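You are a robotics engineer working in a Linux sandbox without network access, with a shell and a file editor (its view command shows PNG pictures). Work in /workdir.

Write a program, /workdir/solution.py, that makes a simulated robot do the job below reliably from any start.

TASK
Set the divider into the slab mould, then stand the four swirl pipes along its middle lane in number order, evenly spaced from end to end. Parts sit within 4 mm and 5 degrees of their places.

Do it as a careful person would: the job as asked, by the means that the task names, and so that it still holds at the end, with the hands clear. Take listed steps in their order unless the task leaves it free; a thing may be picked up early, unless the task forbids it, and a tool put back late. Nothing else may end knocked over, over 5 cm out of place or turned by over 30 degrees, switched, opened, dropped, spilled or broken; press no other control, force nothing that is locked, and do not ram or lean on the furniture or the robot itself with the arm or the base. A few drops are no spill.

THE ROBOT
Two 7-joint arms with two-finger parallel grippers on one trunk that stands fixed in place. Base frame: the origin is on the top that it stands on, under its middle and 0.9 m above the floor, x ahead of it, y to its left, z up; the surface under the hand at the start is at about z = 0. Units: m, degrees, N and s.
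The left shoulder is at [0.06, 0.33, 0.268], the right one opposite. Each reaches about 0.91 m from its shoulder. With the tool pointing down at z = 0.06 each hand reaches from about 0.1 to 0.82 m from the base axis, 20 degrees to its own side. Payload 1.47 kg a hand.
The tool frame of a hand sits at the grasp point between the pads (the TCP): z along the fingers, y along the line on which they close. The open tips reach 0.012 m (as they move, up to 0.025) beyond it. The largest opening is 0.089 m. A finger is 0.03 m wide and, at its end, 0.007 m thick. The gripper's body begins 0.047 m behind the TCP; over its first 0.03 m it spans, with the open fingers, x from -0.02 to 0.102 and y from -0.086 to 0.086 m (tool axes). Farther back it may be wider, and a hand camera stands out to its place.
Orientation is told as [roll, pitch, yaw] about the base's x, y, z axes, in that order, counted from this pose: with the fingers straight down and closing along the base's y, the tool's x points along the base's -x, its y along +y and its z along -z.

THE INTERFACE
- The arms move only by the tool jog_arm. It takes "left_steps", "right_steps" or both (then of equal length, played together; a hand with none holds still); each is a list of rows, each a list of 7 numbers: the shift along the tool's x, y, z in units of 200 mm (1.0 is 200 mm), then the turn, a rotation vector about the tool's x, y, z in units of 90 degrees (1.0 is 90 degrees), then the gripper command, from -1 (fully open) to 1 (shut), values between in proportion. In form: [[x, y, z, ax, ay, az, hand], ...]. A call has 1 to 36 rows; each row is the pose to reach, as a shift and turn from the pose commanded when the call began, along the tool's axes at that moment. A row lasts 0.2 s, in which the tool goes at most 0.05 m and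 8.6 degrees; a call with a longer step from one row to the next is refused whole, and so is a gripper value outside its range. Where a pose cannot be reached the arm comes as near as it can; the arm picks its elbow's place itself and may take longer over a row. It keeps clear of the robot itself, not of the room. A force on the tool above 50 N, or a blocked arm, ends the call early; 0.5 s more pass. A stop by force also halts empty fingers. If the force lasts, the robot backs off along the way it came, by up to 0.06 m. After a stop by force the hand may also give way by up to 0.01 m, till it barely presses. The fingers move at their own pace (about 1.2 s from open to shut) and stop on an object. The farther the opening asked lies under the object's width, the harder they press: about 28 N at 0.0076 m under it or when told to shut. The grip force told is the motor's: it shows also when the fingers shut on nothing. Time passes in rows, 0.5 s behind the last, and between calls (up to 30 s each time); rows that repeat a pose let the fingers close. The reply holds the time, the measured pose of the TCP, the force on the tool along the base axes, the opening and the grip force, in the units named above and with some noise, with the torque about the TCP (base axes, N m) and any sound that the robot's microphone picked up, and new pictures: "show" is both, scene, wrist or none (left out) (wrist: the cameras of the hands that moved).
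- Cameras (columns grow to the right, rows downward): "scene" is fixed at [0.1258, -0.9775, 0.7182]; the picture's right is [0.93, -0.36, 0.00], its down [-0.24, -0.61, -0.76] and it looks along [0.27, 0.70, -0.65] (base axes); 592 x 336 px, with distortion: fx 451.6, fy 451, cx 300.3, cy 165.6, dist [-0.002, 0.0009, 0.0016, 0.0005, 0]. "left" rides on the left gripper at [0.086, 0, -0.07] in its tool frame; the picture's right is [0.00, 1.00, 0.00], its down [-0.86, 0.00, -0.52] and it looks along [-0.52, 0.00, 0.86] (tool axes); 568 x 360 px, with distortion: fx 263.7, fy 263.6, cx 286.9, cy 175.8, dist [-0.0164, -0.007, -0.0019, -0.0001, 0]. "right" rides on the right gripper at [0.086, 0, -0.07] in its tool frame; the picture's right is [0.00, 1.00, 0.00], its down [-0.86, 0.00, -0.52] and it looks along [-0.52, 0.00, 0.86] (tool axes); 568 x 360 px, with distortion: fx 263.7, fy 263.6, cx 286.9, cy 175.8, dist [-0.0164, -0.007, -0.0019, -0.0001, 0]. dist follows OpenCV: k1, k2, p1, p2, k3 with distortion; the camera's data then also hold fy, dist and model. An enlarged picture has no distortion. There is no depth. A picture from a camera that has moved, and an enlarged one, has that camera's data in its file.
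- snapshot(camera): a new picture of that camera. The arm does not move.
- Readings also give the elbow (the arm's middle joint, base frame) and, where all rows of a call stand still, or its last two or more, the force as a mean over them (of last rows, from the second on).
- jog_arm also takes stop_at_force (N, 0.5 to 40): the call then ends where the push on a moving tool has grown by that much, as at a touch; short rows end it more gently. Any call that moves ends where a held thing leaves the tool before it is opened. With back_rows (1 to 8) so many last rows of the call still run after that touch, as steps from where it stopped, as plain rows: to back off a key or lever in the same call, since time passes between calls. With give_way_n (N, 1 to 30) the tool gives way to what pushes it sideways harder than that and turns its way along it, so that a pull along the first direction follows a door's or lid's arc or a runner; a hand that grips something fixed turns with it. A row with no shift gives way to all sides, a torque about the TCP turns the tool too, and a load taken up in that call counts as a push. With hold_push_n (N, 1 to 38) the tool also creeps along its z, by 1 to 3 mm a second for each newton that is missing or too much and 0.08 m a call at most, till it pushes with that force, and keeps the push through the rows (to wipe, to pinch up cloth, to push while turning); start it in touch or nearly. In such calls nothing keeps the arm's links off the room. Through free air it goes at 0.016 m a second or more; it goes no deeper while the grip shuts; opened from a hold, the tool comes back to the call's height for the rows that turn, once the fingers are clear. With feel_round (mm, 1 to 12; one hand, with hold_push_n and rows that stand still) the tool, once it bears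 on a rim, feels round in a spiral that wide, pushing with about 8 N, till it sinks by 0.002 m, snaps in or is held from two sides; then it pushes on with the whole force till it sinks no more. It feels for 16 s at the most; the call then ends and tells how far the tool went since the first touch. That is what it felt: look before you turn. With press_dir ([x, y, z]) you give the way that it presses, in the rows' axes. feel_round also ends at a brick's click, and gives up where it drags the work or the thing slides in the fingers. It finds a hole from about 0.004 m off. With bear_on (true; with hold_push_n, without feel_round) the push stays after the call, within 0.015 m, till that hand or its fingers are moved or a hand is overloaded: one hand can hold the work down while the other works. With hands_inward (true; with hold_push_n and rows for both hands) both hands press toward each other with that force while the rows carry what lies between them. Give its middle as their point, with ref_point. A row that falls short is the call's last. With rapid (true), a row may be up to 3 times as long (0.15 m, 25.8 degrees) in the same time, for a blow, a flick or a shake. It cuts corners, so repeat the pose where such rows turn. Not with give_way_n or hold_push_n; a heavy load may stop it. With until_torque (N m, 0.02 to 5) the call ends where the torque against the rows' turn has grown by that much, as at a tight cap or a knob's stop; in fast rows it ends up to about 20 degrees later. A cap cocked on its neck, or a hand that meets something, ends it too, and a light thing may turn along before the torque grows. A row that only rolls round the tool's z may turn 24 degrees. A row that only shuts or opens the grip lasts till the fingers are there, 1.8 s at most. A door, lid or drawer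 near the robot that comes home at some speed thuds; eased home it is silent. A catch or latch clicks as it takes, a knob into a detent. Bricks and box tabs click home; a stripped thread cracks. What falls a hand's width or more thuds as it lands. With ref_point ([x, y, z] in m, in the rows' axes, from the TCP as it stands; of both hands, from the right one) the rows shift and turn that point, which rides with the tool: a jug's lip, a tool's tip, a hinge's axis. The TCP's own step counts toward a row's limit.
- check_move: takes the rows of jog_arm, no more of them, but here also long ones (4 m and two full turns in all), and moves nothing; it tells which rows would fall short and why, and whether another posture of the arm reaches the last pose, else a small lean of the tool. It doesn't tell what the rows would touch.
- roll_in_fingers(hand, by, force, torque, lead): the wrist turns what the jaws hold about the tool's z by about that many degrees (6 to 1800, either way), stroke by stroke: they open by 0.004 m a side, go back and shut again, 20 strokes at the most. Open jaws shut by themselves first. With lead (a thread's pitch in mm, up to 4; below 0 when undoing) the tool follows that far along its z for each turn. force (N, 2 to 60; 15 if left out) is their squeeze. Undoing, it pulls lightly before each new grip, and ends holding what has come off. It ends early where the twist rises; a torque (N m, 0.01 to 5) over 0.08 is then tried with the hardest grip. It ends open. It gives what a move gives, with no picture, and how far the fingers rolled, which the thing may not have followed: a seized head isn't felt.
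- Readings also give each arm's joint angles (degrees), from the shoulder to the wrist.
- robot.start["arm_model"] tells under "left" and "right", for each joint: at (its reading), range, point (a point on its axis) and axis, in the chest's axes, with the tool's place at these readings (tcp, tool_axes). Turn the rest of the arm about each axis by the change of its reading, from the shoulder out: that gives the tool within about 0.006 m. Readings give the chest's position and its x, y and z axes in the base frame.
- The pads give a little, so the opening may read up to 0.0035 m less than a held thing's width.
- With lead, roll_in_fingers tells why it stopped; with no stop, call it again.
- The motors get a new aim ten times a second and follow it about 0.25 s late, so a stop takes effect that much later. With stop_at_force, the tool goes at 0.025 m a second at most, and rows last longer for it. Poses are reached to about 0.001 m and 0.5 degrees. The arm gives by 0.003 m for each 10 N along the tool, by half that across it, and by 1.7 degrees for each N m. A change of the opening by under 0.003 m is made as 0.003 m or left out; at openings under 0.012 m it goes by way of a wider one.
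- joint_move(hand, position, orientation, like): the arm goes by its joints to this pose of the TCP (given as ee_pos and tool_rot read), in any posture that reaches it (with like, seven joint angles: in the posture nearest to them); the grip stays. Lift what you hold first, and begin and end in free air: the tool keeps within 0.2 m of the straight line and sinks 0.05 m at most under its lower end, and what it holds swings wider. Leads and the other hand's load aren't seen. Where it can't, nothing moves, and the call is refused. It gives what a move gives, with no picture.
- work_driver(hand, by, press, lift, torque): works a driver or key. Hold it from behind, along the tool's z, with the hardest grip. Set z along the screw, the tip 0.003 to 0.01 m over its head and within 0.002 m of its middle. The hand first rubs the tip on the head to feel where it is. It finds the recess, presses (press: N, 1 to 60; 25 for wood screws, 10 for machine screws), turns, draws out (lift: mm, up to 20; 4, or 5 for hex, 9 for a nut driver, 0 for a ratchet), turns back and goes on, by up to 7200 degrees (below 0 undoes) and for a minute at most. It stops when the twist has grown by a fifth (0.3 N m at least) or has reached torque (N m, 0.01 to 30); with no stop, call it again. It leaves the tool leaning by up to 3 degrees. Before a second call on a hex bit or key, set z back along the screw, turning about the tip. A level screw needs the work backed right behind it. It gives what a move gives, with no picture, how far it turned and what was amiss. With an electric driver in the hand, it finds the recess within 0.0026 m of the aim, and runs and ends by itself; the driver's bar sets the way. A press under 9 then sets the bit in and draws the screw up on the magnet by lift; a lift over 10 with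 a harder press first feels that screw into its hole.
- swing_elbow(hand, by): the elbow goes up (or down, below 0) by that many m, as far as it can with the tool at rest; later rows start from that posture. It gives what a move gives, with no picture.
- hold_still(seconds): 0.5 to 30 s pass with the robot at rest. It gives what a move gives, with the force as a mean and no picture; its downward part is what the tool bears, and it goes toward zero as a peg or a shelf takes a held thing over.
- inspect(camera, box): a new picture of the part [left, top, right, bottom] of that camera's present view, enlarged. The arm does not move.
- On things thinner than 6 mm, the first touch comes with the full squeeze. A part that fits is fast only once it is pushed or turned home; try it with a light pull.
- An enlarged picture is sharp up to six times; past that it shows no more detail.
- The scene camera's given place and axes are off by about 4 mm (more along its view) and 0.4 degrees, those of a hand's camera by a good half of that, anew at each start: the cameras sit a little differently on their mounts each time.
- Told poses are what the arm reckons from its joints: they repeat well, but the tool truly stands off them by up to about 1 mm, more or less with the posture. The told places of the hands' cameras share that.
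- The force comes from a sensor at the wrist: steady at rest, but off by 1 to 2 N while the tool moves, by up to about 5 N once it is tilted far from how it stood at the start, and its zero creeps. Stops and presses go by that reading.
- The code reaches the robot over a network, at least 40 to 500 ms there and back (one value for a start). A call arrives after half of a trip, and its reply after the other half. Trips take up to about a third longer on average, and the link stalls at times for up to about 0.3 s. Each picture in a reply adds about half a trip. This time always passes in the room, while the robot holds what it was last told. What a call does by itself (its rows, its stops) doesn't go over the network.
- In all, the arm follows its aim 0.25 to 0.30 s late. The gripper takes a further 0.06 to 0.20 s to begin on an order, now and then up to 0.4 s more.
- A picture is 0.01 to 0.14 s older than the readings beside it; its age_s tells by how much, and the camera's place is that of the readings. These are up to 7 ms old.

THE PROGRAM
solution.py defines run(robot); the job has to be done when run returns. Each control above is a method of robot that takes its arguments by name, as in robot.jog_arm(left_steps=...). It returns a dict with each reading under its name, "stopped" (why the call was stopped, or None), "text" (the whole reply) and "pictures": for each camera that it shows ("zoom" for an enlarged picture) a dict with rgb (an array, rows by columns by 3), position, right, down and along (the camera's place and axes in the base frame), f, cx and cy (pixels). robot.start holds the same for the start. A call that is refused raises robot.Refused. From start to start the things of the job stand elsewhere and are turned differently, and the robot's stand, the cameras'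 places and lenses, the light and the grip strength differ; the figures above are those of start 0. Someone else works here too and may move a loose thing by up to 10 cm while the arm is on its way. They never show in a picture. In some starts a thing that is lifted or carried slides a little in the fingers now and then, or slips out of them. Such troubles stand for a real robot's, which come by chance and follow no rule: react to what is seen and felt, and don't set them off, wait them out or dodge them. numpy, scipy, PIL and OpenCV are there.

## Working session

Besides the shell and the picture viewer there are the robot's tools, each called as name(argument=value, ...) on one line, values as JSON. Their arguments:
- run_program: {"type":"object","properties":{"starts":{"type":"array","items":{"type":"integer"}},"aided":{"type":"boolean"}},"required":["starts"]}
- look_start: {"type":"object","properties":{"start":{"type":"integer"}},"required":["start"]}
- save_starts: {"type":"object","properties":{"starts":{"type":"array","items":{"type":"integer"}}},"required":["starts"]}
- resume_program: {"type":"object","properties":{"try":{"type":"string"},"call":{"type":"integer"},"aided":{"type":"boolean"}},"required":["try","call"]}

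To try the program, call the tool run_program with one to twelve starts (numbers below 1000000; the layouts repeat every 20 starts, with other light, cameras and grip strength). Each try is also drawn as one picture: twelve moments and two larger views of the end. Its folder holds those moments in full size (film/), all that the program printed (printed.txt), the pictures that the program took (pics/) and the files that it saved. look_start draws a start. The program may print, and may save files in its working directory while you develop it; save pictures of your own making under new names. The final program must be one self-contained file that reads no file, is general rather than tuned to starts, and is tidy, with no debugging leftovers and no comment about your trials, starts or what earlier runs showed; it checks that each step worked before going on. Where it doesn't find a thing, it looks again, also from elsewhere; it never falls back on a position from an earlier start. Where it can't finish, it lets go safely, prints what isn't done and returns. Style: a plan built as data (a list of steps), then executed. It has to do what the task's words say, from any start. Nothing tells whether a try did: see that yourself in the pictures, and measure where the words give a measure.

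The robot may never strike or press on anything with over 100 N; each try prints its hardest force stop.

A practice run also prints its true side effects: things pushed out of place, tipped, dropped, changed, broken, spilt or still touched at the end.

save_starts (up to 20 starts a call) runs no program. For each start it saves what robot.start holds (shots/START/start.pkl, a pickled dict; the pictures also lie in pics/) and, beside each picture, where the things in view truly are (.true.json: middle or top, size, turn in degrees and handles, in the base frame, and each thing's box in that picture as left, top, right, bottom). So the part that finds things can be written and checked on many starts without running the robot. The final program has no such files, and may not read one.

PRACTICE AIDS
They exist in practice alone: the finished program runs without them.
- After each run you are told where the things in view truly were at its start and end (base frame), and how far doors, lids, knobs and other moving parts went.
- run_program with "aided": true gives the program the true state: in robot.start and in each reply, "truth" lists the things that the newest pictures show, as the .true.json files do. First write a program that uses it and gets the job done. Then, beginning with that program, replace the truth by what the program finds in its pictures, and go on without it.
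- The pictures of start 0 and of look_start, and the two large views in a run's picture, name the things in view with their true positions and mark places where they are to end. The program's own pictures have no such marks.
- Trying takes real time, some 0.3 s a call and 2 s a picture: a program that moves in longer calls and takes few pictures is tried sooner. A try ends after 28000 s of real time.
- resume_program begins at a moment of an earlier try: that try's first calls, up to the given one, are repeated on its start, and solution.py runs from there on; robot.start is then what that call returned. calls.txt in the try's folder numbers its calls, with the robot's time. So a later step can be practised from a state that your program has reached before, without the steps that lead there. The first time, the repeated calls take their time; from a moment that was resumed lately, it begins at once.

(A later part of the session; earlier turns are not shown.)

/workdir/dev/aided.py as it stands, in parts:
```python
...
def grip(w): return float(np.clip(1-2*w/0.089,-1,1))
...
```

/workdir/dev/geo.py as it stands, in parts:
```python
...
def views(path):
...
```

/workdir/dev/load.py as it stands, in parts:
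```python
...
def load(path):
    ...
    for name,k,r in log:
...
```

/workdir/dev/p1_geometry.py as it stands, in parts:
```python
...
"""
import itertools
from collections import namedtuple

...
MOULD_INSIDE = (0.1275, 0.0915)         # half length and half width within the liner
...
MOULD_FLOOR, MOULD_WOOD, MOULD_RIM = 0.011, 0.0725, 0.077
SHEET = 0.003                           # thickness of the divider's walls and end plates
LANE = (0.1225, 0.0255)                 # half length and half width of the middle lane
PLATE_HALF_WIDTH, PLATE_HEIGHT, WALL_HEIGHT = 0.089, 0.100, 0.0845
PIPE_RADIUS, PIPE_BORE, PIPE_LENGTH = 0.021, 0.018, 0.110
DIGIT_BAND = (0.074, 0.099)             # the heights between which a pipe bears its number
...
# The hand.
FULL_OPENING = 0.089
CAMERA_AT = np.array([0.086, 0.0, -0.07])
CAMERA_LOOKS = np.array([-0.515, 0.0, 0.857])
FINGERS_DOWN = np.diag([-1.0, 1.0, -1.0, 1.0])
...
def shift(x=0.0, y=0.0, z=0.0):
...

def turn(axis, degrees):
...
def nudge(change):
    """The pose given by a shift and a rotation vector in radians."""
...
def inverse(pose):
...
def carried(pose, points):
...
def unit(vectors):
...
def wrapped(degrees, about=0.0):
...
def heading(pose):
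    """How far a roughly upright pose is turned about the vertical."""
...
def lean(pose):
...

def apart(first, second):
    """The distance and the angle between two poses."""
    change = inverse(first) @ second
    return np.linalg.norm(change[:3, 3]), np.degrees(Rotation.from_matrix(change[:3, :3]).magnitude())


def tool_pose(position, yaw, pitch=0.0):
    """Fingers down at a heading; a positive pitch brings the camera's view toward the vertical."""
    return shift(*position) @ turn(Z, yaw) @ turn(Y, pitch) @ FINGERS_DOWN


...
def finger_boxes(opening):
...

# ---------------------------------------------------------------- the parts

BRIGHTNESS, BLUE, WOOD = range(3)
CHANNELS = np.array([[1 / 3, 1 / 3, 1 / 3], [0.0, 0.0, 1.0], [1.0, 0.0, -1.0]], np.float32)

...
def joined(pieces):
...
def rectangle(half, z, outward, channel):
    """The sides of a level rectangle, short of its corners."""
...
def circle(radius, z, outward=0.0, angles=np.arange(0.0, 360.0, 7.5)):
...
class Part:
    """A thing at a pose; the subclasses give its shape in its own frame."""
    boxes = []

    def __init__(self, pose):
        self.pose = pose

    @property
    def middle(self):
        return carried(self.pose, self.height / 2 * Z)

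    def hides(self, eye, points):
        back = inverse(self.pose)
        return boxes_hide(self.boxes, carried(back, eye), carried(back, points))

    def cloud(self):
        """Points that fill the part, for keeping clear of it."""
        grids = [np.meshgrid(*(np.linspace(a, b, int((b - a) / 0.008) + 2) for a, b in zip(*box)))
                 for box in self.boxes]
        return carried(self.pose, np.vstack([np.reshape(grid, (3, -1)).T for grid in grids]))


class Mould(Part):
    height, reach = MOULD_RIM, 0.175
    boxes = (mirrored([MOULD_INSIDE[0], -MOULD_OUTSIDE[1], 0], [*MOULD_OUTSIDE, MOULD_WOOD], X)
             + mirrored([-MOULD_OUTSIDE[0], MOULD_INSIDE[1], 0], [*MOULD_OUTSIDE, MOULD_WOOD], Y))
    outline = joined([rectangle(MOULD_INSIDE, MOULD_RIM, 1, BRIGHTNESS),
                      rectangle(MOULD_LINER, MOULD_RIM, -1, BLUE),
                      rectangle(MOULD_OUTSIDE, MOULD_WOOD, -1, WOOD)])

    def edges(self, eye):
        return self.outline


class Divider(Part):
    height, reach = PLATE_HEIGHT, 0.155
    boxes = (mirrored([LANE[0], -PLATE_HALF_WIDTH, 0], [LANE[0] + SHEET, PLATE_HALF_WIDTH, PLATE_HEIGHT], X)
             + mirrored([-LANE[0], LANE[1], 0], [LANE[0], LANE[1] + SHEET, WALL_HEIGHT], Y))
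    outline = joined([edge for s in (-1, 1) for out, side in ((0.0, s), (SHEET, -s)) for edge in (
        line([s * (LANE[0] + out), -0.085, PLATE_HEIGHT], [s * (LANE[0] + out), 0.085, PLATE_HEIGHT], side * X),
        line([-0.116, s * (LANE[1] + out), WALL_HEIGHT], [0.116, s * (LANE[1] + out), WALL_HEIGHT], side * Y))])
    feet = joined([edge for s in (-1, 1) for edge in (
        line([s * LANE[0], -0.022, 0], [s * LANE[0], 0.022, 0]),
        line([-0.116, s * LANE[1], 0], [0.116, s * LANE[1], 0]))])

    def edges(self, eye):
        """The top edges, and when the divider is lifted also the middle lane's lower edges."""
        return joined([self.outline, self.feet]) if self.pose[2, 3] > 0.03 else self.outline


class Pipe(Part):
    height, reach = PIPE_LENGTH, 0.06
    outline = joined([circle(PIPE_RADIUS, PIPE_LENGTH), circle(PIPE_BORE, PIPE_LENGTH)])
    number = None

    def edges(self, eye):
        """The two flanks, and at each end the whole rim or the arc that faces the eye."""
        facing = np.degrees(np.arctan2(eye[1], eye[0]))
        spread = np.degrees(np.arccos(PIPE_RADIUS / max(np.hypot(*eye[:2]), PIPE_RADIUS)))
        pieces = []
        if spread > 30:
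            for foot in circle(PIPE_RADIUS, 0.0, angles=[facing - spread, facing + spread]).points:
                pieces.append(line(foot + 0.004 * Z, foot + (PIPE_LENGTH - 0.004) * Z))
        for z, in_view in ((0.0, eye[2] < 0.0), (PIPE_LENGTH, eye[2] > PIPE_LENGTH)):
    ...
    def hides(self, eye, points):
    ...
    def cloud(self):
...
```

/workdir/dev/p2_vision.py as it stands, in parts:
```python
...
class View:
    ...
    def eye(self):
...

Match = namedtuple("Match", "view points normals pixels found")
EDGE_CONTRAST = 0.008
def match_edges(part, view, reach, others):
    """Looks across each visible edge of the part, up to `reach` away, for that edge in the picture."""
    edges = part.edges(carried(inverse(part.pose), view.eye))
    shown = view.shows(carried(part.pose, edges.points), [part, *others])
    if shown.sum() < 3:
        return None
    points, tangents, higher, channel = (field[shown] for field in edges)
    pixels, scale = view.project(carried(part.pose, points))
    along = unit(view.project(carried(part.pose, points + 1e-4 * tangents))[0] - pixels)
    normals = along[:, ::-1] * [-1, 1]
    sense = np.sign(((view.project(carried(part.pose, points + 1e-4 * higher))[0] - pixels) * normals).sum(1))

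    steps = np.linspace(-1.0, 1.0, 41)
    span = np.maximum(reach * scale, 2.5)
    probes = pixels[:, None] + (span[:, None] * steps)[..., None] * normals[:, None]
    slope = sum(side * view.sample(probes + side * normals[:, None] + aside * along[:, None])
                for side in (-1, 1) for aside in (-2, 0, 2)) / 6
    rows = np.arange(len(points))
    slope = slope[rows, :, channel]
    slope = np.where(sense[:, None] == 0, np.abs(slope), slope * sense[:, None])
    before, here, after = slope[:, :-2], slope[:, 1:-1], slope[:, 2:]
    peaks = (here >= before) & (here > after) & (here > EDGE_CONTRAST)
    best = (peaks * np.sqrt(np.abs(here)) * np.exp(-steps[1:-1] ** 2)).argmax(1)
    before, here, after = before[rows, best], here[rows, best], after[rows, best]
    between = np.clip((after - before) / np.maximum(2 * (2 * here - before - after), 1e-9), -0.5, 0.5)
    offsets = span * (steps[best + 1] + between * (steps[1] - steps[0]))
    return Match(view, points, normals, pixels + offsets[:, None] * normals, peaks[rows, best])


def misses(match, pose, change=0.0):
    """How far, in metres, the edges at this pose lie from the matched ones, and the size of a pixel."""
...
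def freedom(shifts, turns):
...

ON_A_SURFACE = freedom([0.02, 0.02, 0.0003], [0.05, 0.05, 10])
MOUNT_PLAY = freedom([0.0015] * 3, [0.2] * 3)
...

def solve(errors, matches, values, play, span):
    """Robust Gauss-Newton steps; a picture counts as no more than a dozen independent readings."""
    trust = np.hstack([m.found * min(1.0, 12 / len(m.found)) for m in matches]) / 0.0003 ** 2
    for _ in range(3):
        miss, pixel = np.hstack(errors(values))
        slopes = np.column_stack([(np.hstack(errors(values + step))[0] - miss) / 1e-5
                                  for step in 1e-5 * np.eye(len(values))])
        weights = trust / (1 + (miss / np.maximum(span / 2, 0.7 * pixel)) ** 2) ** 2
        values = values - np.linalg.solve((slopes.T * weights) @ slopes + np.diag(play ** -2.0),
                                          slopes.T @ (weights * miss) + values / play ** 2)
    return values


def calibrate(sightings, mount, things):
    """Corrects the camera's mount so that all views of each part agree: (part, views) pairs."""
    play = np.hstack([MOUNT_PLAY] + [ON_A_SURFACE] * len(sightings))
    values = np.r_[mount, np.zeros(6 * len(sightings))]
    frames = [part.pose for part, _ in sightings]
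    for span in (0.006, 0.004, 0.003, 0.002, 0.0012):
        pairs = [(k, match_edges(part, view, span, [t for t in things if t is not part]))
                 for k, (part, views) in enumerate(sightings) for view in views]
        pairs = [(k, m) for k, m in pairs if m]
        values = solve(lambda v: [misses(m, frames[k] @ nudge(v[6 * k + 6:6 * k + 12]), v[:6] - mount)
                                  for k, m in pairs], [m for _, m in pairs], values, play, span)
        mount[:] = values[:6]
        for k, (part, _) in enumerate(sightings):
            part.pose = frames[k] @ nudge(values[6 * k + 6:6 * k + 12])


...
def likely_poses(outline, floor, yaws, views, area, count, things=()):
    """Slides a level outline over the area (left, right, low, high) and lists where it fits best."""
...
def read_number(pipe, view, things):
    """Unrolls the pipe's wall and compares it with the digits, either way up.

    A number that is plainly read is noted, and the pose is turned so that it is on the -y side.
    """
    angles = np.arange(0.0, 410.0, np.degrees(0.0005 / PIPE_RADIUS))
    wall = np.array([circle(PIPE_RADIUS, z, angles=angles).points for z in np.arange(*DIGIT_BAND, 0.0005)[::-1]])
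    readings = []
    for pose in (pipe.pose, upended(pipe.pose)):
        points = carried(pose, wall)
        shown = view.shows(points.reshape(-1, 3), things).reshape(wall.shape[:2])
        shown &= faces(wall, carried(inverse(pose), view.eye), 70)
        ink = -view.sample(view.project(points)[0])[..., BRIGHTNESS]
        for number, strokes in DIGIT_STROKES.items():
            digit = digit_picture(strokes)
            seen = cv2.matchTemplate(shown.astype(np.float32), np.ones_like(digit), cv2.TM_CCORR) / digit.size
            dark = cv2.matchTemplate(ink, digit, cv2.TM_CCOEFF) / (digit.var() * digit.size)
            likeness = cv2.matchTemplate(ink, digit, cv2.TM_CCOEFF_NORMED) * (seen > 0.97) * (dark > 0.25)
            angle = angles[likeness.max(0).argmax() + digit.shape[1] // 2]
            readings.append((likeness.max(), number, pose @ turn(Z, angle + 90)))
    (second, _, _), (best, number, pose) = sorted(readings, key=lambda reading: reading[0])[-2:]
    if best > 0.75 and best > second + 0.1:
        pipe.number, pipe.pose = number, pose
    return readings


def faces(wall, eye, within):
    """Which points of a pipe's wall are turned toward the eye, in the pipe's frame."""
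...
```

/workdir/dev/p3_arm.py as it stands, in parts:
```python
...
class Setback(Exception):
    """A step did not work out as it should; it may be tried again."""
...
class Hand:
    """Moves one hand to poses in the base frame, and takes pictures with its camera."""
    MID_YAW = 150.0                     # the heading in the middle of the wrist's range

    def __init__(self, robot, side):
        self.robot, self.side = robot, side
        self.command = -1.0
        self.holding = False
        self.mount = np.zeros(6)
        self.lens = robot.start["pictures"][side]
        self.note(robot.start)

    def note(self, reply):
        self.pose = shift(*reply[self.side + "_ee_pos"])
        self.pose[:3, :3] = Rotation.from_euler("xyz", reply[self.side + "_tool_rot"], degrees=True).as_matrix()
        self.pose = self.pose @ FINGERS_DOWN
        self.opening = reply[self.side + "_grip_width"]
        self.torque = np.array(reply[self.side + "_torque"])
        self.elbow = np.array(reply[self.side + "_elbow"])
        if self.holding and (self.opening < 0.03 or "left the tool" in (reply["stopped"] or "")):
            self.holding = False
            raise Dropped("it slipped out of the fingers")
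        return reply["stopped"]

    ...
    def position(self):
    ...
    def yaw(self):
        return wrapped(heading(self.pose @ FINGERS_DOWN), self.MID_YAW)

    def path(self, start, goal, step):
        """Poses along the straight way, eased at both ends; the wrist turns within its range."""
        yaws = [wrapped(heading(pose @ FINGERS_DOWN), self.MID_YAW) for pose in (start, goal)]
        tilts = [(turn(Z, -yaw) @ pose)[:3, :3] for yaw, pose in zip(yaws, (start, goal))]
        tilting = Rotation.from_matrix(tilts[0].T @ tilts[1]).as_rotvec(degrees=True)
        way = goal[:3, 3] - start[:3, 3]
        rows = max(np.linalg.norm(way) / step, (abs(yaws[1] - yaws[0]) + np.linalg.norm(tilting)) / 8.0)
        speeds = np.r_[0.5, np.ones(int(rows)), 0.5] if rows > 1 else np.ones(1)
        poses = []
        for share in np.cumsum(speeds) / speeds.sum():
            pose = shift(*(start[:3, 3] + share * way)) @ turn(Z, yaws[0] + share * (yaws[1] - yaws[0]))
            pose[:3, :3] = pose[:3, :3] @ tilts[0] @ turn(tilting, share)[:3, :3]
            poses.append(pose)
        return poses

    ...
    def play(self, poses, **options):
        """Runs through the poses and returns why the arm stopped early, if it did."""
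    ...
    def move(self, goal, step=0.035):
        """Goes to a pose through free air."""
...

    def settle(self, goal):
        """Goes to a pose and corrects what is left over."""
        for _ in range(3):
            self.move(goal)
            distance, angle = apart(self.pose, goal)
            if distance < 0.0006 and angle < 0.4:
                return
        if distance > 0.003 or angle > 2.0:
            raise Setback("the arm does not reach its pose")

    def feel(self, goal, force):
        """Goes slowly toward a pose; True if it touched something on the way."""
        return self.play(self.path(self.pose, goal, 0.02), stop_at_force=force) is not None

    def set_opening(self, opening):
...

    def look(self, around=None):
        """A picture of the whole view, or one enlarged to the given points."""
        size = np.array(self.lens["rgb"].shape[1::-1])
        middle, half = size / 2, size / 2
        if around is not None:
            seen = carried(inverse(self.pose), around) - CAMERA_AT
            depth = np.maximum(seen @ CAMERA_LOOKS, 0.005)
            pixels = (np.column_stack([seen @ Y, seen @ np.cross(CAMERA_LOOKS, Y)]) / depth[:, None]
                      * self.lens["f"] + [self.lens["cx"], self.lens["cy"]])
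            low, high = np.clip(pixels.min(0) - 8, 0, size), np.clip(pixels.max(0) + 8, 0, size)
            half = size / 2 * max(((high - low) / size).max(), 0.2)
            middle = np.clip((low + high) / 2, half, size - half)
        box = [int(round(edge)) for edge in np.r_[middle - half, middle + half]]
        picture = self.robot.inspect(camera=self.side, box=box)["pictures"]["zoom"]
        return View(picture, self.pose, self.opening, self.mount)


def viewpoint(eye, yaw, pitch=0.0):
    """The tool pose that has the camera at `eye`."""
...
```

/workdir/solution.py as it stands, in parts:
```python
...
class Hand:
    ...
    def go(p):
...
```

```bash
cd /workdir; python3 - <<'EOF'
p=open('dev/p1_geometry.py').read()
p=p.replace("import itertools\n","import copy\nimport itertools\n")
p=p.replace('''def apart(first''','''def raised(pose, height):
    """The same pose at another height."""
    return shift(z=height - pose[2, 3]) @ pose


def apart(first''')
p=p.replace('''

# ---------------------------------------------------------------- the parts
''','''

def clearance(tool, opening, points):
    """The least gap between the points and the hand, on its way straight down to this pose."""
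    boxes = finger_boxes(opening) + [([-0.022, -0.086, -0.077], [0.102, 0.086, -0.047]),
                                     ([-0.048, -0.086, -0.250], [0.110, 0.086, -0.077])]
    seen = carried(inverse(tool), np.vstack([points - z * Z for z in (0.0, 0.02, 0.04, 0.07)]))
    return min(np.linalg.norm(seen - np.clip(seen, low, high), axis=1).min() for low, high in boxes)


# ---------------------------------------------------------------- the parts
''')
p=p.replace('''    boxes = []

    def __init__(self, pose):
        self.pose = pose
''','''    boxes = []
    support = 0.0                       # the share of its edges that the last fit found

    def __init__(self, pose):
        self.pose = pose

    def at(self, pose):
        other = copy.copy(self)
        other.pose = pose
        return other
''')
p=p.replace("height, reach = MOULD_RIM, 0.175","name, height, sure = \"mould\", MOULD_RIM, 0.4")
p=p.replace("height, reach = PLATE_HEIGHT, 0.155","name, height, sure = \"divider\", PLATE_HEIGHT, 0.55")
p=p.replace("height, reach = PIPE_LENGTH, 0.06","name, height, sure = \"pipe\", PIPE_LENGTH, 0.65")
p=p.replace('''        """The top edges, and when the divider is lifted also the middle lane's lower edges."""
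        return joined([self.outline, self.feet]) if self.pose[2, 3] > 0.03 else self.outline
''','''        """The top edges, and from close by also the middle lane's lower edges."""
        return joined([self.outline, self.feet]) if eye[2] < 0.18 else self.outline
''')
p=p.replace('''    number = None

''','''    lying_outline = rectangle((PIPE_LENGTH / 2, PIPE_RADIUS), PIPE_RADIUS, 0, BRIGHTNESS)
    number = None

    @property
    def lying(self):
        return 45 < lean(self.pose) < 135

''')
open('dev/p1_geometry.py','w').write(p)

p=open('dev/p2_vision.py').read()
p=p.replace('"view points normals pixels found"','"view points tangents normals pixels found"')
p=p.replace("Match(view, points, normals,","Match(view, points, tangents, normals,")
a=p.index("ON_A_SURFACE ="); b=p.index("def solve(")
p=p[:a]+'''ON_A_SURFACE = freedom([0.02, 0.02, 1e-5], [1e-3, 1e-3, 10])
IN_THE_FINGERS = freedom([0.004, 0.001, 0.008], [0.5, 3.0, 0.5])
MOUNT_PLAY = freedom([0.0015, 0.0015, 0.003], [0.2, 0.2, 0.2])


def fit(part, views, others=(), play=ON_A_SURFACE, frame=None, reach=0.008):
    """A copy of the part, moved until its edges lie on those in the views.

    `play` says how far it may plausibly shift and turn about the axes of `frame` (else level ones).
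    Its support is the share of edges found, in the direction where that share is smallest.
    """
    part = part.at(part.pose)
    part.support = 0.0
    frame = shift(*part.middle) if frame is None else frame
    within, change = inverse(frame) @ part.pose, np.zeros(6)
    for span in np.geomspace(reach, 0.0012, 5):
        matches = [m for m in (match_edges(part, view, span, others) for view in views) if m]
        if not matches:
            return part
        change = solve(lambda c: [misses(m, frame @ nudge(c) @ within) for m in matches],
                       matches, change, play, span)
        part.pose = frame @ nudge(change) @ within
    miss, pixel = np.hstack([misses(m, part.pose) for m in matches])
    agree = np.hstack([m.found for m in matches]) & (np.abs(miss) < np.maximum(0.0006, pixel))
    directions = np.vstack([m.tangents for m in matches]) ** 2
    overall = agree.sum() / max(len(agree), 30)
    part.support = min(overall, *((agree @ directions + 6 * overall) / (directions.sum(0) + 6)))
    return part


'''+p[b:]
p=p.replace("play = np.hstack([MOUNT_PLAY] + [ON_A_SURFACE] * len(sightings))","play = np.hstack([MOUNT_PLAY] + [freedom([0.02, 0.02, 0.0003], [0.05, 0.05, 10])] * len(sightings))")
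p=p.replace('''        mount[:] = values[:6]
        for k, (part, _) in enumerate(sightings):
            part.pose = frames[k] @ nudge(values[6 * k + 6:6 * k + 12])
''','''        mount[:] = values[:6]
        for k, (part, _) in enumerate(sightings):
            part.pose = frames[k] @ nudge(values[6 * k + 6:6 * k + 12] * [1, 1, 0, 0, 0, 1])
''')
p=p.replace("so that it is on the -y side","so that it is on the +y side").replace("turn(Z, angle + 90)","turn(Z, angle - 90)")
p=p.replace("best > 0.75 and","best > 0.8 and").replace("        pipe.number, pipe.pose = number, pose\n    return readings\n","        pipe.number, pipe.pose = number, pose\n")
open('dev/p2_vision.py','w').write(p)

p=open('dev/p3_arm.py').read()
p=p.replace('''        self.torque = np.array(reply[self.side + "_torque"])
        self.elbow = np.array(reply[self.side + "_elbow"])
''','')
p=p.replace('''    MID_YAW = 150.0                     # the heading in the middle of the wrist's range

    def __init__(self, robot, side):
        self.robot, self.side = robot, side
''','''
    def __init__(self, robot, side, mid_yaw):
        self.robot, self.side = robot, side
        self.mid_yaw = mid_yaw          # the heading in the middle of the wrist's range
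''')
a=p.index("    @property\n    def yaw"); b=p.index("    def path")
p=p[:a]+p[b:]
p=p.replace("self.MID_YAW","self.mid_yaw")
a=p.index("    def settle"); b=p.index("    def feel")
p=p[:a]+'''    def rise(self, height, step=0.03):
        if self.position[2] < height - 0.002:
            self.move(raised(self.pose, height), step)

'''+p[b:]
p=p.replace('''    def look(self''','''    def grip(self, width):
        """Shuts the fingers on a thing of this width."""
        self.command = 1.0
        self.play([self.pose] * 2)
        if abs(self.opening - width) > 0.005:
            raise Setback("the fingers did not close on it")
        self.holding = True

    def look(self''')
p+='''

def in_reach(tool):
    """Whether the right wrist is neither too far from its shoulder nor cramped against it."""
    wrist, camera = carried(tool, np.array([-WRIST_BEHIND * Z, CAMERA_AT])) - SHOULDER
    nearest = min(np.hypot(*point[:2]) for point in (wrist, camera, tool[:3, 3] - SHOULDER))
    return np.linalg.norm(wrist) < 0.71 and nearest > 0.17
'''
open('dev/p3_arm.py','w').write(p)
p=open('dev/p1_geometry.py').read()
p=p.replace("FULL_OPENING = 0.089\n","SHOULDER = np.array([0.06, -0.33, 0.268])\nWRIST_BEHIND = 0.25\nFULL_OPENING = 0.089\n")
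open('dev/p1_geometry.py','w').write(p)
EOF
python3 - <<'EOF'
import pickle,numpy as np
s=pickle.load(open('/workdir/shots/0/start.pkl','rb'))
m=s['arm_model']['right']
for k,v in m.items():
    if k=='joints':
        for j in v: print(j)
    else: print(k,v)
EOF
```

```text
at [-54.95, -42.6, 30.03, 127.28, 19.65, 91.25, 148.3]
range [[-175.0, 175.0], [-116.0, 118.0], [-175.0, 175.0], [-3.0, 181.0], [-175.0, 175.0], [-95.0, 178.0], [-175.0, 175.0]]
point [[0.06, -0.33, 0.0], [0.06, -0.33, 0.0], [-0.0539, -0.1677, 0.2157], [-0.0132, -0.18, 0.2465], [0.2913, -0.3356, 0.3263], [0.2913, -0.3356, 0.3263], [0.3559, -0.3754, 0.2292]]
axis [[0.0, 0.0, 1.0], [0.8186, 0.5743, 0.0], [-0.3887, 0.5541, 0.7361], [0.4971, 0.7988, -0.3387], [0.8527, -0.522, 0.0203], [0.5222, 0.8528, -0.0027], [-0.0027, -0.0016, -1.0]]
slides [False, False, False, False, False, False, False]
tcp [0.3555, -0.3757, 0.0794]
tool_axes [[-1.0, -0.0038, 0.0027], [-0.0038, 1.0, -0.0016], [-0.0027, -0.0016, -1.0]]
```

```bash
cd /workdir; python3 - <<'EOF'
p=open('dev/p3_arm.py').read()
a=p.index("def in_reach")
p=p[:a]+'''def comfortable(tool):
    """Whether the right arm takes this pose without stretching, cramping or over-twisting."""
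    shoulder = carried(inverse(tool), SHOULDER)
    stretch = np.hypot(shoulder[2] + WRIST_BEHIND, np.hypot(*shoulder[:2]) - WRIST_ASIDE)
    room = min(np.hypot(*(point - SHOULDER)[:2]) for point in carried(tool, np.array([0 * X, CAMERA_AT])))
    return stretch < ARM_LENGTH and room > 0.17 and 40 <= heading(tool @ FINGERS_DOWN) % 360 <= 280
'''
open('dev/p3_arm.py','w').write(p)
p=open('dev/p1_geometry.py').read()
p=p.replace("WRIST_BEHIND = 0.25\n","ARM_LENGTH, WRIST_BEHIND, WRIST_ASIDE = 0.635, 0.247, 0.076\n")
p=p.replace('''    name, height, sure = "divider", PLATE_HEIGHT, 0.55
''','''    name, height, sure = "divider", PLATE_HEIGHT, 0.55
    width, opening = 2 * (LANE[1] + SHEET), FULL_OPENING
''')
p=p.replace('''    name, height, sure = "pipe", PIPE_LENGTH, 0.65
''','''    name, height, sure = "pipe", PIPE_LENGTH, 0.65
    width, opening = 2 * PIPE_RADIUS, 0.052
''')
p+='''

def lying_at(spot, yaw):
    """The pose of a pipe that lies on the bench with its top end toward a heading."""
    return shift(*spot[:2], PIPE_RADIUS) @ turn(Z, yaw) @ turn(Y, 90) @ shift(z=-PIPE_LENGTH / 2)


def pointing(pose):
    """The heading of a lying pipe's top end."""
    return np.degrees(np.arctan2(pose[1, 2], pose[0, 2]))
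'''
open('dev/p1_geometry.py','w').write(p)
EOF
cat > dev/p4_job.py <<'EOF'
# ---------------------------------------------------------------- the job

BENCH = (0.10, 0.85, -0.80, 0.05)       # the area that is searched
LOOKOUTS = [(0.40, -0.60), (0.48, -0.36), (0.30, -0.40), (0.58, -0.50), (0.45, -0.15)]
NUMBERS = (1, 2, 3, 4)
CARRY_HEIGHT = 0.155                    # of a carried thing's lowest point
TRAVEL_HEIGHT = 0.20                    # the least height of the empty hand on its way
TOUCH = 4.0                             # newtons that end a careful move

# Where the tool takes a part, in the part's frame.
OVER_BOTH_WALLS = tool_pose([0.0, 0.0, 0.068], 0)
FROM_ABOVE = tool_pose([0.0, 0.0, PIPE_LENGTH + 0.002], 0)
ASLANT = tool_pose([-0.008, 0.0, PIPE_LENGTH - 0.02], 0, -45)


def lookout(spot):
    return viewpoint([*spot[:2], 0.46], 90, 22)


def overview(part, quarter_turns=0):
    """The tool pose for a close look down on the mould or the divider."""
    yaw = (heading(part.pose) + 90 * quarter_turns - 30) % 360 + 30
    return viewpoint(carried(shift(*part.middle[:2], 0.34) @ turn(Z, yaw), -0.07 * X), min(yaw, 280), 12)


def slot(number):
    """A pipe's place in the divider: the middle of its equal share of the lane, number 1 on the left."""
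    return shift(x=LANE[0] * (1 - (2 * number - 1) / len(NUMBERS)))


class Job:
    """What is known about the parts, and the actions that the plan is made of."""

    def __init__(self, robot):
        self.robot = robot
        self.hand = Hand(robot, "right", mid_yaw=150.0)
        self.mould = self.divider = None
        self.pipes = []
        self.held = self.hold = self.taken_from = None
        self.free_patch = None          # the bench where the divider stood
        self.pipe_places = []           # where pipes were last seen before they were lost
        self.bumps = []                 # grasps on the way to which the hand touched something
        self.picks = 0

    def others(self, part=None):
        return [thing for thing in (self.mould, self.divider, *self.pipes) if thing not in (None, part)]

    def floor_under(self, point):
        inside = np.abs(carried(inverse(self.mould.pose), point)[:2]) < MOULD_INSIDE
        return MOULD_FLOOR if inside.all() else 0.0

    # ------------------------------------------------------------ finding the mould and the divider

    def look_from(self, tool, around=None):
        self.hand.rise(TRAVEL_HEIGHT)
        self.hand.move(tool)
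        return self.hand.look(around)

    def confirm(self, part, view=None):
        """Measures a part afresh where it was last seen; False if it is not there."""
        fitted = fit(part, [view or self.hand.look(part.cloud())], self.others(part))
        if fitted.support > part.sure:
            part.pose = fitted.pose
        return fitted.support > part.sure

    def search(self, part, views, hiding=()):
        """The best fit of the mould or the divider anywhere on the bench."""
        floors = (0.0, MOULD_FLOOR) if part is self.divider else (0.0,)
        fits = [fit(part.at(pose), views, hiding) for floor in floors
                for pose in likely_poses(part.outline, floor, np.arange(45.0, 225.0, 4.0), views, BENCH, 3, hiding)
                if part is not self.divider or self.floor_under(pose[:3, 3]) == floor]
        return max(fits, key=lambda fitted: fitted.support, default=part)

    def locate(self, part):
        """Looks down on the mould or the divider, and searches the bench if it has been moved."""
        if self.confirm(part, self.look_from(overview(part), part.cloud())):
            return
        for spot in (part.middle, *LOOKOUTS):
            found = self.search(part, [self.look_from(lookout(spot))])
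            if found.support > part.sure / 2:
                part.pose = found.pose
                if self.confirm(part, self.look_from(overview(part), part.cloud())):
                    return
        raise Setback(f"the {part.name} is not to be seen")

    def park_left_hand(self):
        left = Hand(self.robot, "left", mid_yaw=0.0)
        goal = tool_pose([0.35, 0.25, 0.40], 0)
        left.move(goal)
        if apart(left.pose, goal)[0] > 0.05:
            raise Setback("the left hand did not get there")

    def survey(self):
        """Finds the mould and the divider, and corrects the camera's mount on views from three sides."""
        self.mould = self.divider = None
        views = [self.look_from(lookout(LOOKOUTS[0]))]
        for spot in LOOKOUTS[1:]:
            views.append(self.look_from(lookout(spot)))
            parts = [self.search(kind(np.eye(4)), views) for kind in (Mould, Divider)]
            if all(part.support > part.sure / 2 for part in parts):
                break
        else:
            raise Setback("they are not to be seen")
        sightings = []
        for part, sides in zip(parts, ((0, 1, 2), (2, 1, 0))):
            close = [self.look_from(overview(part, side), part.cloud()) for side in sides]
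            close = [view for view in close if fit(part, [view]).support > part.sure / 2]
            if len(close) < 2:
                raise Setback(f"a closer look does not show the {part.name}")
            sightings.append((part, views + close))
        calibrate(sightings, self.hand.mount, parts)
        self.mould, self.divider = parts
        self.free_patch = self.divider.pose

    # ------------------------------------------------------------ finding and reading the pipes

    def pipe_guesses(self, view):
        for floor, count in ((0.0, 6), (MOULD_FLOOR, 6)):
            for pose in likely_poses(Pipe.outline, floor, [0.0], [view], BENCH, count, self.others()):
                if self.floor_under(pose[:3, 3]) == floor:
                    yield Pipe(pose)
        for pose in likely_poses(Pipe.lying_outline, 0.0, np.arange(0.0, 180.0, 5.0), [view], BENCH, 12,
                                 self.others()):
            ends = [carried(pose, end * PIPE_LENGTH / 2 * X) for end in (-1, 1)]
            gaps = [min((np.hypot(*(end - place)[:2]) for place in self.pipe_places), default=0) for end in ends]
            yield Pipe(lying_at(pose[:3, 3], heading(pose) + 180 * (gaps[0] > gaps[1])))

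    def find_pipes(self):
        """Looks for the pipes that are not accounted for. A fallen one lies with its foot where it stood."""
        for spot in LOOKOUTS[1:] + LOOKOUTS[:1]:
            view = self.look_from(lookout(spot))
            for guess in self.pipe_guesses(view):
                pipe = fit(guess, [view], self.others())
                is_new = all(np.linalg.norm(pipe.middle - known.middle) > 0.035 for known in self.pipes)
                if is_new and pipe.support > 0.4 and self.confirm(pipe):
                    self.pipes.append(pipe)
                if len(self.pipes) == len(NUMBERS):
                    return

    def reading_poses(self, pipe):
        """Tool poses round a standing pipe, each the one that shows most of the wall not yet seen."""
        upright = shift(*pipe.middle - PIPE_LENGTH / 2 * Z)
        wall = circle(PIPE_RADIUS, DIGIT_BAND[0], angles=np.arange(0, 360, 15)).points
        unseen = 1.5 - unit(wall[:, :2]) @ unit(pipe.middle[:2] - SHOULDER[:2])
        options = []
        for distance, yaw in itertools.product((0.17, 0.11), range(0, 360, 20)):
            eye = carried(shift(*pipe.middle[:2], 0.28) @ turn(Z, yaw), -distance * X)
            tool = viewpoint(eye, np.clip((yaw + 20) % 360 - 20, 45, 275))
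            shown = faces(wall, eye - upright[:3, 3], 60)
            for thing in self.others(pipe):
                shown &= ~thing.hides(eye, carried(upright, wall))
            if comfortable(tool):
                options.append((tool, shown & np.roll(shown, 1) & np.roll(shown, -1)))
        for _ in range(min(len(options), 7)):
            tool, shown = options.pop(np.argmax([unseen @ shown for _, shown in options]))
            unseen[shown] *= 0.1
            yield tool

    def read(self, pipe):
        view = self.hand.look(pipe.cloud())
        if self.confirm(pipe, view):
            read_number(pipe, view, self.others())

    def read_pipes(self, wanted):
        """Walks round the unread pipes until the wanted number is found."""
        for pipe in self.pipes:
            for tool in self.reading_poses(pipe) if not pipe.lying else ():
                if pipe.number or any(known.number == wanted for known in self.pipes):
                    break
                self.hand.rise(TRAVEL_HEIGHT)
                self.hand.move(tool)
                for near in self.pipes:
                    if not near.number and np.linalg.norm(near.middle - pipe.middle) < 0.15:
                        self.read(near)

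    def pipe_numbered(self, number):
        """The pipe with this number, upright; pipes are searched for, read and stood up as needed."""
        if len(self.pipes) < len(NUMBERS) and all(pipe.number != number for pipe in self.pipes):
            self.find_pipes()
        for _ in NUMBERS:
            self.read_pipes(number)
            unread = [pipe for pipe in self.pipes if not pipe.number]
            matching = [pipe for pipe in self.pipes if pipe.number == number]
            fallen = [pipe for pipe in matching or unread if lean(pipe.pose) > 45]
            if fallen:
                self.stand_up(fallen[0])
            elif len(matching) == 1:
                return matching[0]
            elif not matching and len(unread) == 1 and len({pipe.number for pipe in self.pipes}) == len(NUMBERS):
                unread[0].number = number
            else:
                break
        raise Setback("it is not to be found")

    # ------------------------------------------------------------ moving a part

    def merit(self, part, tool):
        """How good a tool pose is: within reach, clear of the other parts, unlike those that bumped."""
        points = np.vstack([thing.cloud() for thing in self.others(part)])
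        points = points[np.linalg.norm(points - tool[:3, 3], axis=1) < 0.3]
        gap = clearance(tool, part.opening, points) if len(points) else 1.0
        bumps = sum(max(0.0, abs(bump[:3, 1] @ tool[:3, 1]) - 0.7) for bump in self.bumps
                    if apart(bump, tool)[0] < 0.02)
        return min(gap, 0.004) / 0.004 - 3 * bumps - (not comfortable(tool)) / 2

    def pick(self, part, grasp):
        """Comes down on a part by sight and touch, and grips it."""
        hand = self.hand
        hand.rise(TRAVEL_HEIGHT)
        hand.set_opening(part.opening)
        hand.move(raised(part.pose @ grasp, max(hand.position[2], 0.24)))
        hand.move(raised(part.pose @ grasp, 0.19))
        hover = part.cloud()[:, 2].max() + 0.035
        for height in (hover, None, None, None):
            if not self.confirm(part):
                self.pipes = [pipe for pipe in self.pipes if pipe is not part]
                raise Setback(f"the {part.name} is no longer where it was")
            goal = raised(part.pose @ grasp, height) if height else part.pose @ grasp
            if near(hand.pose, goal, 0.0015, 2.0):
                break
            if hand.feel(goal, TOUCH):
                self.bumps.append(part.pose @ grasp)
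                raise Setback("the hand touched something on its way down")
        self.picks += 1
        self.held, self.taken_from = part, part.pose
        self.hold = inverse(hand.pose) @ part.pose @ grasp @ inverse(grasp)
        hand.grip(part.width)

    def watch(self, base=None):
        """Measures how the held part now sits in the fingers, and where its base stands."""
        part, tool = self.held, self.hand.pose
        part.pose = tool @ self.hold
        view = self.hand.look(part.cloud())
        best = part.at(part.pose)
        best.support = 0.0
        for slide in (0.0, 0.004, 0.008, 0.013, 0.018, 0.024, 0.030):
            fitted = fit(part.at(shift(z=-slide) @ part.pose), [view], (), IN_THE_FINGERS, tool, 0.005)
            best = max(best, fitted, key=lambda each: each.support)
            if best.support > 0.85:
                break
        if best.support < 0.45:
            raise Setback(f"the {part.name} is not seen in the fingers")
        part.pose, self.hold = best.pose, inverse(tool) @ best.pose
        if base and not self.confirm(base):
            found = self.search(base, [self.hand.look()], [part])
            if found.support < base.sure:
                raise Setback(f"the {base.name} is no longer where it was")
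            base.pose = found.pose

    def carry(self, place):
        """Lifts the held part clear of everything and brings it over a place."""
        def lifted(pose):
            return shift(z=CARRY_HEIGHT - self.held.at(pose).cloud()[:, 2].min()) @ pose @ inverse(self.hold)

        self.hand.rise(lifted(self.hand.pose @ self.hold)[2, 3], step=0.012)
        self.watch()
        self.hand.rise(max(lifted(self.held.pose)[2, 3], lifted(place)[2, 3]), step=0.012)
        self.hand.move(lifted(place), step=0.025)

    def put(self, place, base=None, rim=0.0):
        """Lowers the held part to a place on a base (else on the bench), past a rim, and lets go."""
        def wanted(above):
            return shift(z=above) @ (base.pose @ place if base else place)

        def bring(above):
            for _ in range(4):
                touched = self.hand.feel(wanted(above) @ inverse(self.hold), TOUCH)
                self.watch(base)
                if touched or near(self.held.pose, wanted(above), 0.0008, 0.7):
                    break
            return near(self.held.pose, wanted(above), 0.002, 2.0)

        self.carry(wanted(0.0))
        self.watch(base)
        for _ in range(4):
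            if bring(rim + 0.012) and (bring(0.003) or near(self.held.pose, wanted(0.0), 0.002, 2.0)):
                self.hand.feel(wanted(-0.0015) @ inverse(self.hold), TOUCH)
                self.let_go(wanted(0.0))
                return
            self.hand.rise((wanted(rim + 0.02) @ inverse(self.hold))[2, 3], step=0.012)
        raise Setback(f"the {self.held.name} does not go into its place")

    def let_go(self, pose):
        self.hand.set_opening(self.held.opening)
        self.held.pose, self.held = pose, None
        self.hand.rise(TRAVEL_HEIGHT, step=0.02)

    def recover(self):
        """Puts back what is held, raises the hand, lets things settle and forgets the loose pipes."""
        lost = self.held
        if lost and self.hand.holding:
            try:
                goal = self.taken_from @ inverse(self.hold)
                self.hand.rise(goal[2, 3] + CARRY_HEIGHT, step=0.012)
                self.hand.move(raised(goal, self.hand.position[2]), step=0.025)
                self.hand.feel(goal, TOUCH)
            except Dropped:
                pass
        if lost:
            self.let_go(self.taken_from)
        self.hand.rise(TRAVEL_HEIGHT, step=0.02)
        self.robot.hold_still(seconds=2.0)
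        self.pipe_places += [pipe.middle for pipe in self.pipes if not pipe.lying]
        self.pipes = [pipe for pipe in self.pipes if pipe is not lost and self.floor_under(pipe.middle)]

    # ------------------------------------------------------------ standing a fallen pipe up

    def best_place(self, pipe, pose_at, grasps):
        """The pose in the free patch that leaves most room for the hand at each of the grasps."""
        def room(pose):
            return sum(self.merit(pipe, pose @ grasp) for grasp in grasps)

        spots = carried(self.free_patch, np.array(list(itertools.product((0, 0.04, -0.04), (0, 0.03, -0.03), [0]))))
        spots = [spot for spot in spots if all(np.hypot(*(spot - other.middle)[:2]) > 0.1
                                               for other in self.pipes if other is not pipe)]
        poses = [pose_at(spot, yaw) for spot in spots for yaw in (255, 270, 240, 90, 60, 120)]
        best = max(poses, key=room, default=None)
        if best is None or room(best) < 0.75 * len(grasps):
            raise Setback("there is no room to stand the fallen pipe up")
        return best

    def stand_up(self, pipe):
        """Lays a pipe in the free patch with its top end outward, and tips it upright from there."""
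        if not pipe.lying:
            self.pick(pipe, *self.slanted_grasp(pipe))
        raise Setback("not yet")

    # ------------------------------------------------------------ the steps

    def divider_seated(self):
        self.locate(self.mould)
        self.locate(self.divider)
        offset = carried(inverse(self.mould.pose), self.divider.pose[:3, 3]) - MOULD_FLOOR * Z
        return np.linalg.norm(offset) < 0.0035

    def set_divider(self):
        if self.divider_seated():
            return
        self.pick(self.divider, OVER_BOTH_WALLS)
        self.put(shift(z=MOULD_FLOOR), self.mould, MOULD_RIM - MOULD_FLOOR)
        if not self.divider_seated():
            raise Setback("it does not sit on the mould's floor")

    def pipe_placed(self, pipe):
        if not self.floor_under(pipe.middle):
            return False
        self.locate(self.divider)
        if not self.confirm(pipe):
            self.pipes.remove(pipe)
            raise Setback("it is not seen standing in the lane")
        return apart(pipe.pose, self.divider.pose @ slot(pipe.number))[0] < 0.002

    def stand_pipe(self, number):
        pipe = self.pipe_numbered(number)
        if self.pipe_placed(pipe):
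            return
        spin = max(range(-180, 180, 5),
                   key=lambda by: self.merit(pipe, pipe.pose @ turn(Z, by) @ FROM_ABOVE) - abs(by) / 1000)
        pipe.pose = pipe.pose @ turn(Z, spin)
        self.pick(pipe, FROM_ABOVE)
        self.put(slot(number), self.divider, WALL_HEIGHT)
        if not self.pipe_placed(pipe):
            raise Setback("it stands beside its place")


# ---------------------------------------------------------------- the plan

Step = namedtuple("Step", "what action arguments vital")

PREPARATION = [
    Step("move the left hand aside", Job.park_left_hand, (), True),
    Step("find the mould and the divider", Job.survey, (), True),
]
WORK = [
    Step("set the divider into the mould", Job.set_divider, (), True),
    *[Step(f"stand pipe {number} in the middle lane", Job.stand_pipe, (number,), False) for number in NUMBERS],
]
ATTEMPTS, PASSES = 6, 3


def attempt(job, step):
    for _ in range(ATTEMPTS):
        try:
            step.action(job, *step.arguments)
            return True
        except (Setback, job.robot.Refused) as reason:
            print(f"{step.what}: {reason}")
            job.recover()
    return False


def execute(job, steps):
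    """Takes the steps in their order and returns those that are not done."""
    undone = []
    for index, step in enumerate(steps):
        if not attempt(job, step):
            undone.append(step)
            if step.vital:
                return undone + steps[index + 1:]
    return undone


def run(robot):
    job = Job(robot)
    undone = execute(job, PREPARATION)
    if undone:
        undone += WORK
    else:
        for _ in range(PASSES):         # a step leaves alone what it finds done, so the last pass only checks
            picks = job.picks
            undone = execute(job, WORK)
            if job.picks == picks:
                break
    print("Not done: " + "; ".join(step.what for step in undone) if undone else "Done.")
EOF
python3 - <<'EOF'
p=open('/workdir/dev/p1_geometry.py').read()
p=p.replace('''def tool_pose(''','''def near(first, second, distance, angle):
    return bool(np.all(np.array(apart(first, second)) < (distance, angle)))


def tool_pose(''')
open('/workdir/dev/p1_geometry.py','w').write(p)
p=open('/workdir/dev/p4_job.py').read()
p=p.replace("inverse(hand.pose) @ part.pose @ grasp @ inverse(grasp)","inverse(hand.pose) @ part.pose")
p=p.replace("for near in self.pipes:\n                    if not near.number and np.linalg.norm(near.middle - pipe.middle) < 0.15:\n                        self.read(near)","for each in self.pipes:\n                    if not each.number and np.linalg.norm(each.middle - pipe.middle) < 0.15:\n                        self.read(each)")
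open('/workdir/dev/p4_job.py','w').write(p)
EOF
cat > dev/rec.py <<'EOF'


# ---- development wrapper
import pickle as _pickle, traceback as _tb, time as _time
_LOG = open('trace.txt', 'w')
_STATE = dict(truth=None, clock=0.0, n=0)
def _say(*a): print('[%3d %6.1f]' % (_STATE['n'], _STATE['clock']), *a, file=_LOG, flush=True)
class _Rec:
    def __init__(s, robot):
        s._r = robot; s.start = robot.start; s.Refused = robot.Refused; s.log = []
    def __getattr__(s, name):
        def call(**k):
            r = getattr(s._r, name)(**k); s.log.append((name, k, r)); _STATE['n'] += 1
            _STATE['clock'] = r.get('clock', _STATE['clock'])
            if r.get('pictures'): _STATE['truth'] = r.get('truth')
            if r.get('stopped'): _say('STOP', r['stopped'], r.get('right_ee_pos'), r.get('right_wrist_force'))
            if 'sound' in r.get('text', '').lower() or 'thud' in r.get('text', ''): _say('SOUND', r['text'][-150:].replace('\n', ' '))
            return r
        return call
def _err(part):
    names = {'mould': 'slab mould', 'divider': 'mould divider', 'pipe': 'swirl pipe'}
    c = [t for t in _STATE['truth'] or () if t['name'] == names[part.name]]
    if not c: return ''
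    t = min(c, key=lambda t: np.linalg.norm(part.middle - t['centre']))
    return 'err %s tilt %.1f/%s' % (np.round((part.middle - t['centre']) * 1000, 1), lean(part.pose), t['tilt']) + (
        ' yaw %.1f' % (wrapped(2 * (heading(part.pose) - t['yaw'])) / 2) if part.name != 'pipe' else '')
_fit = fit
def fit(part, views, others=(), play=ON_A_SURFACE, frame=None, reach=0.008):
    import sys
    f = _fit(part, views, others, play, frame, reach)
    who = sys._getframe(1).f_code.co_name + '<' + sys._getframe(2).f_code.co_name
    _say('  fit', who, part.name, np.round(f.middle, 4), 'lying' * getattr(f, 'lying', 0), 'sup %.2f moved %.1f' % (f.support, 1000 * np.linalg.norm(f.middle - part.middle)), _err(f))
    _FITS.append((_STATE['n'], who, part.name, part.pose, f.pose, f.support, [(o.name, o.pose) for o in others], views[0].mount.copy()))
    return f
_FITS = []
def _wrap(cls, name):
    f = getattr(cls, name)
    def g(self, *a, **k):
        _say(name, *[getattr(x, 'name', '') for x in a], *[x for x in a if isinstance(x, int)])
        return f(self, *a, **k)
    setattr(cls, name, g)
for _n in ('pick', 'put', 'let_go', 'recover', 'locate', 'find_pipes', 'stand_up', 'pipe_numbered'): _wrap(Job, _n)
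_read = read_number
def read_number(pipe, view, things):
    _read(pipe, view, things); _say('  read', np.round(pipe.middle, 3), pipe.number, 'yaw %.0f lean %.0f' % (heading(pipe.pose), lean(pipe.pose)))
_run = run
def run(robot):
    rec = _Rec(robot); t0 = _time.process_time()
    try:
        _run(rec)
    except Exception:
        print(_tb.format_exc()[-900:])
    print('clock %.0f cpu %.0f calls %d' % (_STATE['clock'], _time.process_time() - t0, _STATE['n']))
    _pickle.dump((robot.start, rec.log), open('log.pkl', 'wb')); _pickle.dump(_FITS, open('fits.pkl', 'wb'))
EOF
cat > build.sh <<'EOF'
#!/bin/bash
cd /workdir
{ cat dev/p1_geometry.py; for f in dev/p2_vision.py dev/p3_arm.py dev/p4_job.py; do printf '\n\n'; cat $f; done; for f in "$@"; do cat dev/$f.py; done; } > solution.py
python3 -c "import solution" && wc -l solution.py
EOF
chmod +x build.sh; ./build.sh rec; rm -f trace.txt; df -h . | tail -1
```

```text
1113 solution.py
/dev/vda        252G  2.2G   79G   3% /
```

run_program(starts=[0], aided=true)

```text
start 0: the program ran to its end; ended at 1196 s after 756 calls; force stops 0; side effects: none; picture: runs/009_start0/film.png
truly, at the start (base frame, m): mould divider middle [0.472, -0.565, 0.05], turned -90.0 degrees; swirl pipe middle [0.415, -0.376, 0.055], turned -95.0 degrees; swirl pipe middle [0.48, -0.392, 0.055], turned -102.0 degrees; swirl pipe middle [0.589, -0.328, 0.055], turned -61.0 degrees; swirl pipe middle [0.675, -0.355, 0.055], turned 36.0 degrees; silicone spatula middle [0.383, 0.092, 0.108], turned 130.0 degrees; spray head middle [0.215, -0.165, 0.149], slid to -0.0 (shut 0.0, open 0.007); lye jug middle [0.41, -0.228, 0.068], turned 110.0 degrees; slab mould middle [0.265, -0.45, 0.039], turned -90.0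 degrees; mixing bowl middle [0.355, 0.146, 0.076], turned -41.0 degrees; alcohol spray middle [0.215, -0.165, 0.067], turned -90.0 degrees; white work mat middle [0.474, 0.155, 0.001], turned -90.0 degrees; fragrance jar middle [0.622, 0.19, 0.046], turned -78.0 degrees; jar lid middle [0.65, -0.235, 0.007], turned -90.0 degrees
truly, at the end (base frame, m): mould divider middle [0.512, -0.524, 0.053], turned -85.0 degrees; swirl pipe middle [0.415, -0.376, 0.055], turned -95.0 degrees; swirl pipe middle [0.482, -0.379, 0.055], turned -95.0 degrees; swirl pipe middle [0.589, -0.328, 0.055], turned -61.0 degrees; swirl pipe middle [0.675, -0.355, 0.055], turned 36.0 degrees; mould lid middle [0.678, -0.585, 0.016], turned -90.0 degrees; slab mould middle [0.265, -0.45, 0.039], turned -90.0 degrees; silicone spatula middle [0.383, 0.092, 0.108], turned 130.0 degrees; mixing bowl middle [0.355, 0.146, 0.076], turned -41.0 degrees; lye jug middle [0.422, -0.205, 0.068], turned 91.0 degrees; jar lid middle [0.65, -0.235, 0.007], turned -90.0 degrees; dial middle [0.735, -0.245, 0.048], turned to 0.0 degrees (shut 0.0, open 355.0); kitchen timer middle [0.735, -0.245, 0.017], turned -80.0 degrees; white work mat middle [0.474, 0.155, 0.001], turned -90.0 degrees; cup of gold colourant middle [0.362, 0.473, 0.029], turned -90.0 degrees; gold-taped pouring jug middle [0.23, 0.486, 0.058], turned -12.0 degrees
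truly, parts that move: spray head slides from 0 (shut) to 7 (open) mm: -0 at the start, -0 to -0 on the way, -0 at the end; dial turns from 0 (shut) to 355 (open) degrees: 0 at the start, 0 to 0 on the way, 0 at the end
set the divider into the mould: the mould is no longer where it was
set the divider into the mould: the divider is no longer where it was
set the divider into the mould: the mould is no longer where it was
set the divider into the mould: the mould is no longer where it was
set the divider into the mould: the mould is no longer where it was
set the divider into the mould: the divider is no longer where it was
set the divider into the mould: the mould is no longer where it was
set the divider into the mould: the mould is no longer where it was
set the divider into the mould: the divider does not go into its place
set the divider into the mould: the mould is no longer where it was
set the divider into the mould: the divider does not go into its place
set the divider into the mould: the mould is no longer where it was
set the divider into the mould: the mould is no longer where it was
set the divider into the mould: the mould is no longer where it was
set the divider into the mould: the mould is no longer where it was
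set the divider into the mould: the mould is no longer where it was
set the divider into the mould: the mould is no longer where it was
set the divider into the mould: the divider is no longer where it was
Not done: set the divider into the mould; stand pipe 1 in the middle lane; stand pipe 2 in the middle lane; stand pipe 3 in the middle lane; stand pipe 4 in the middle lane
clock 1196 cpu 60 calls 756
```

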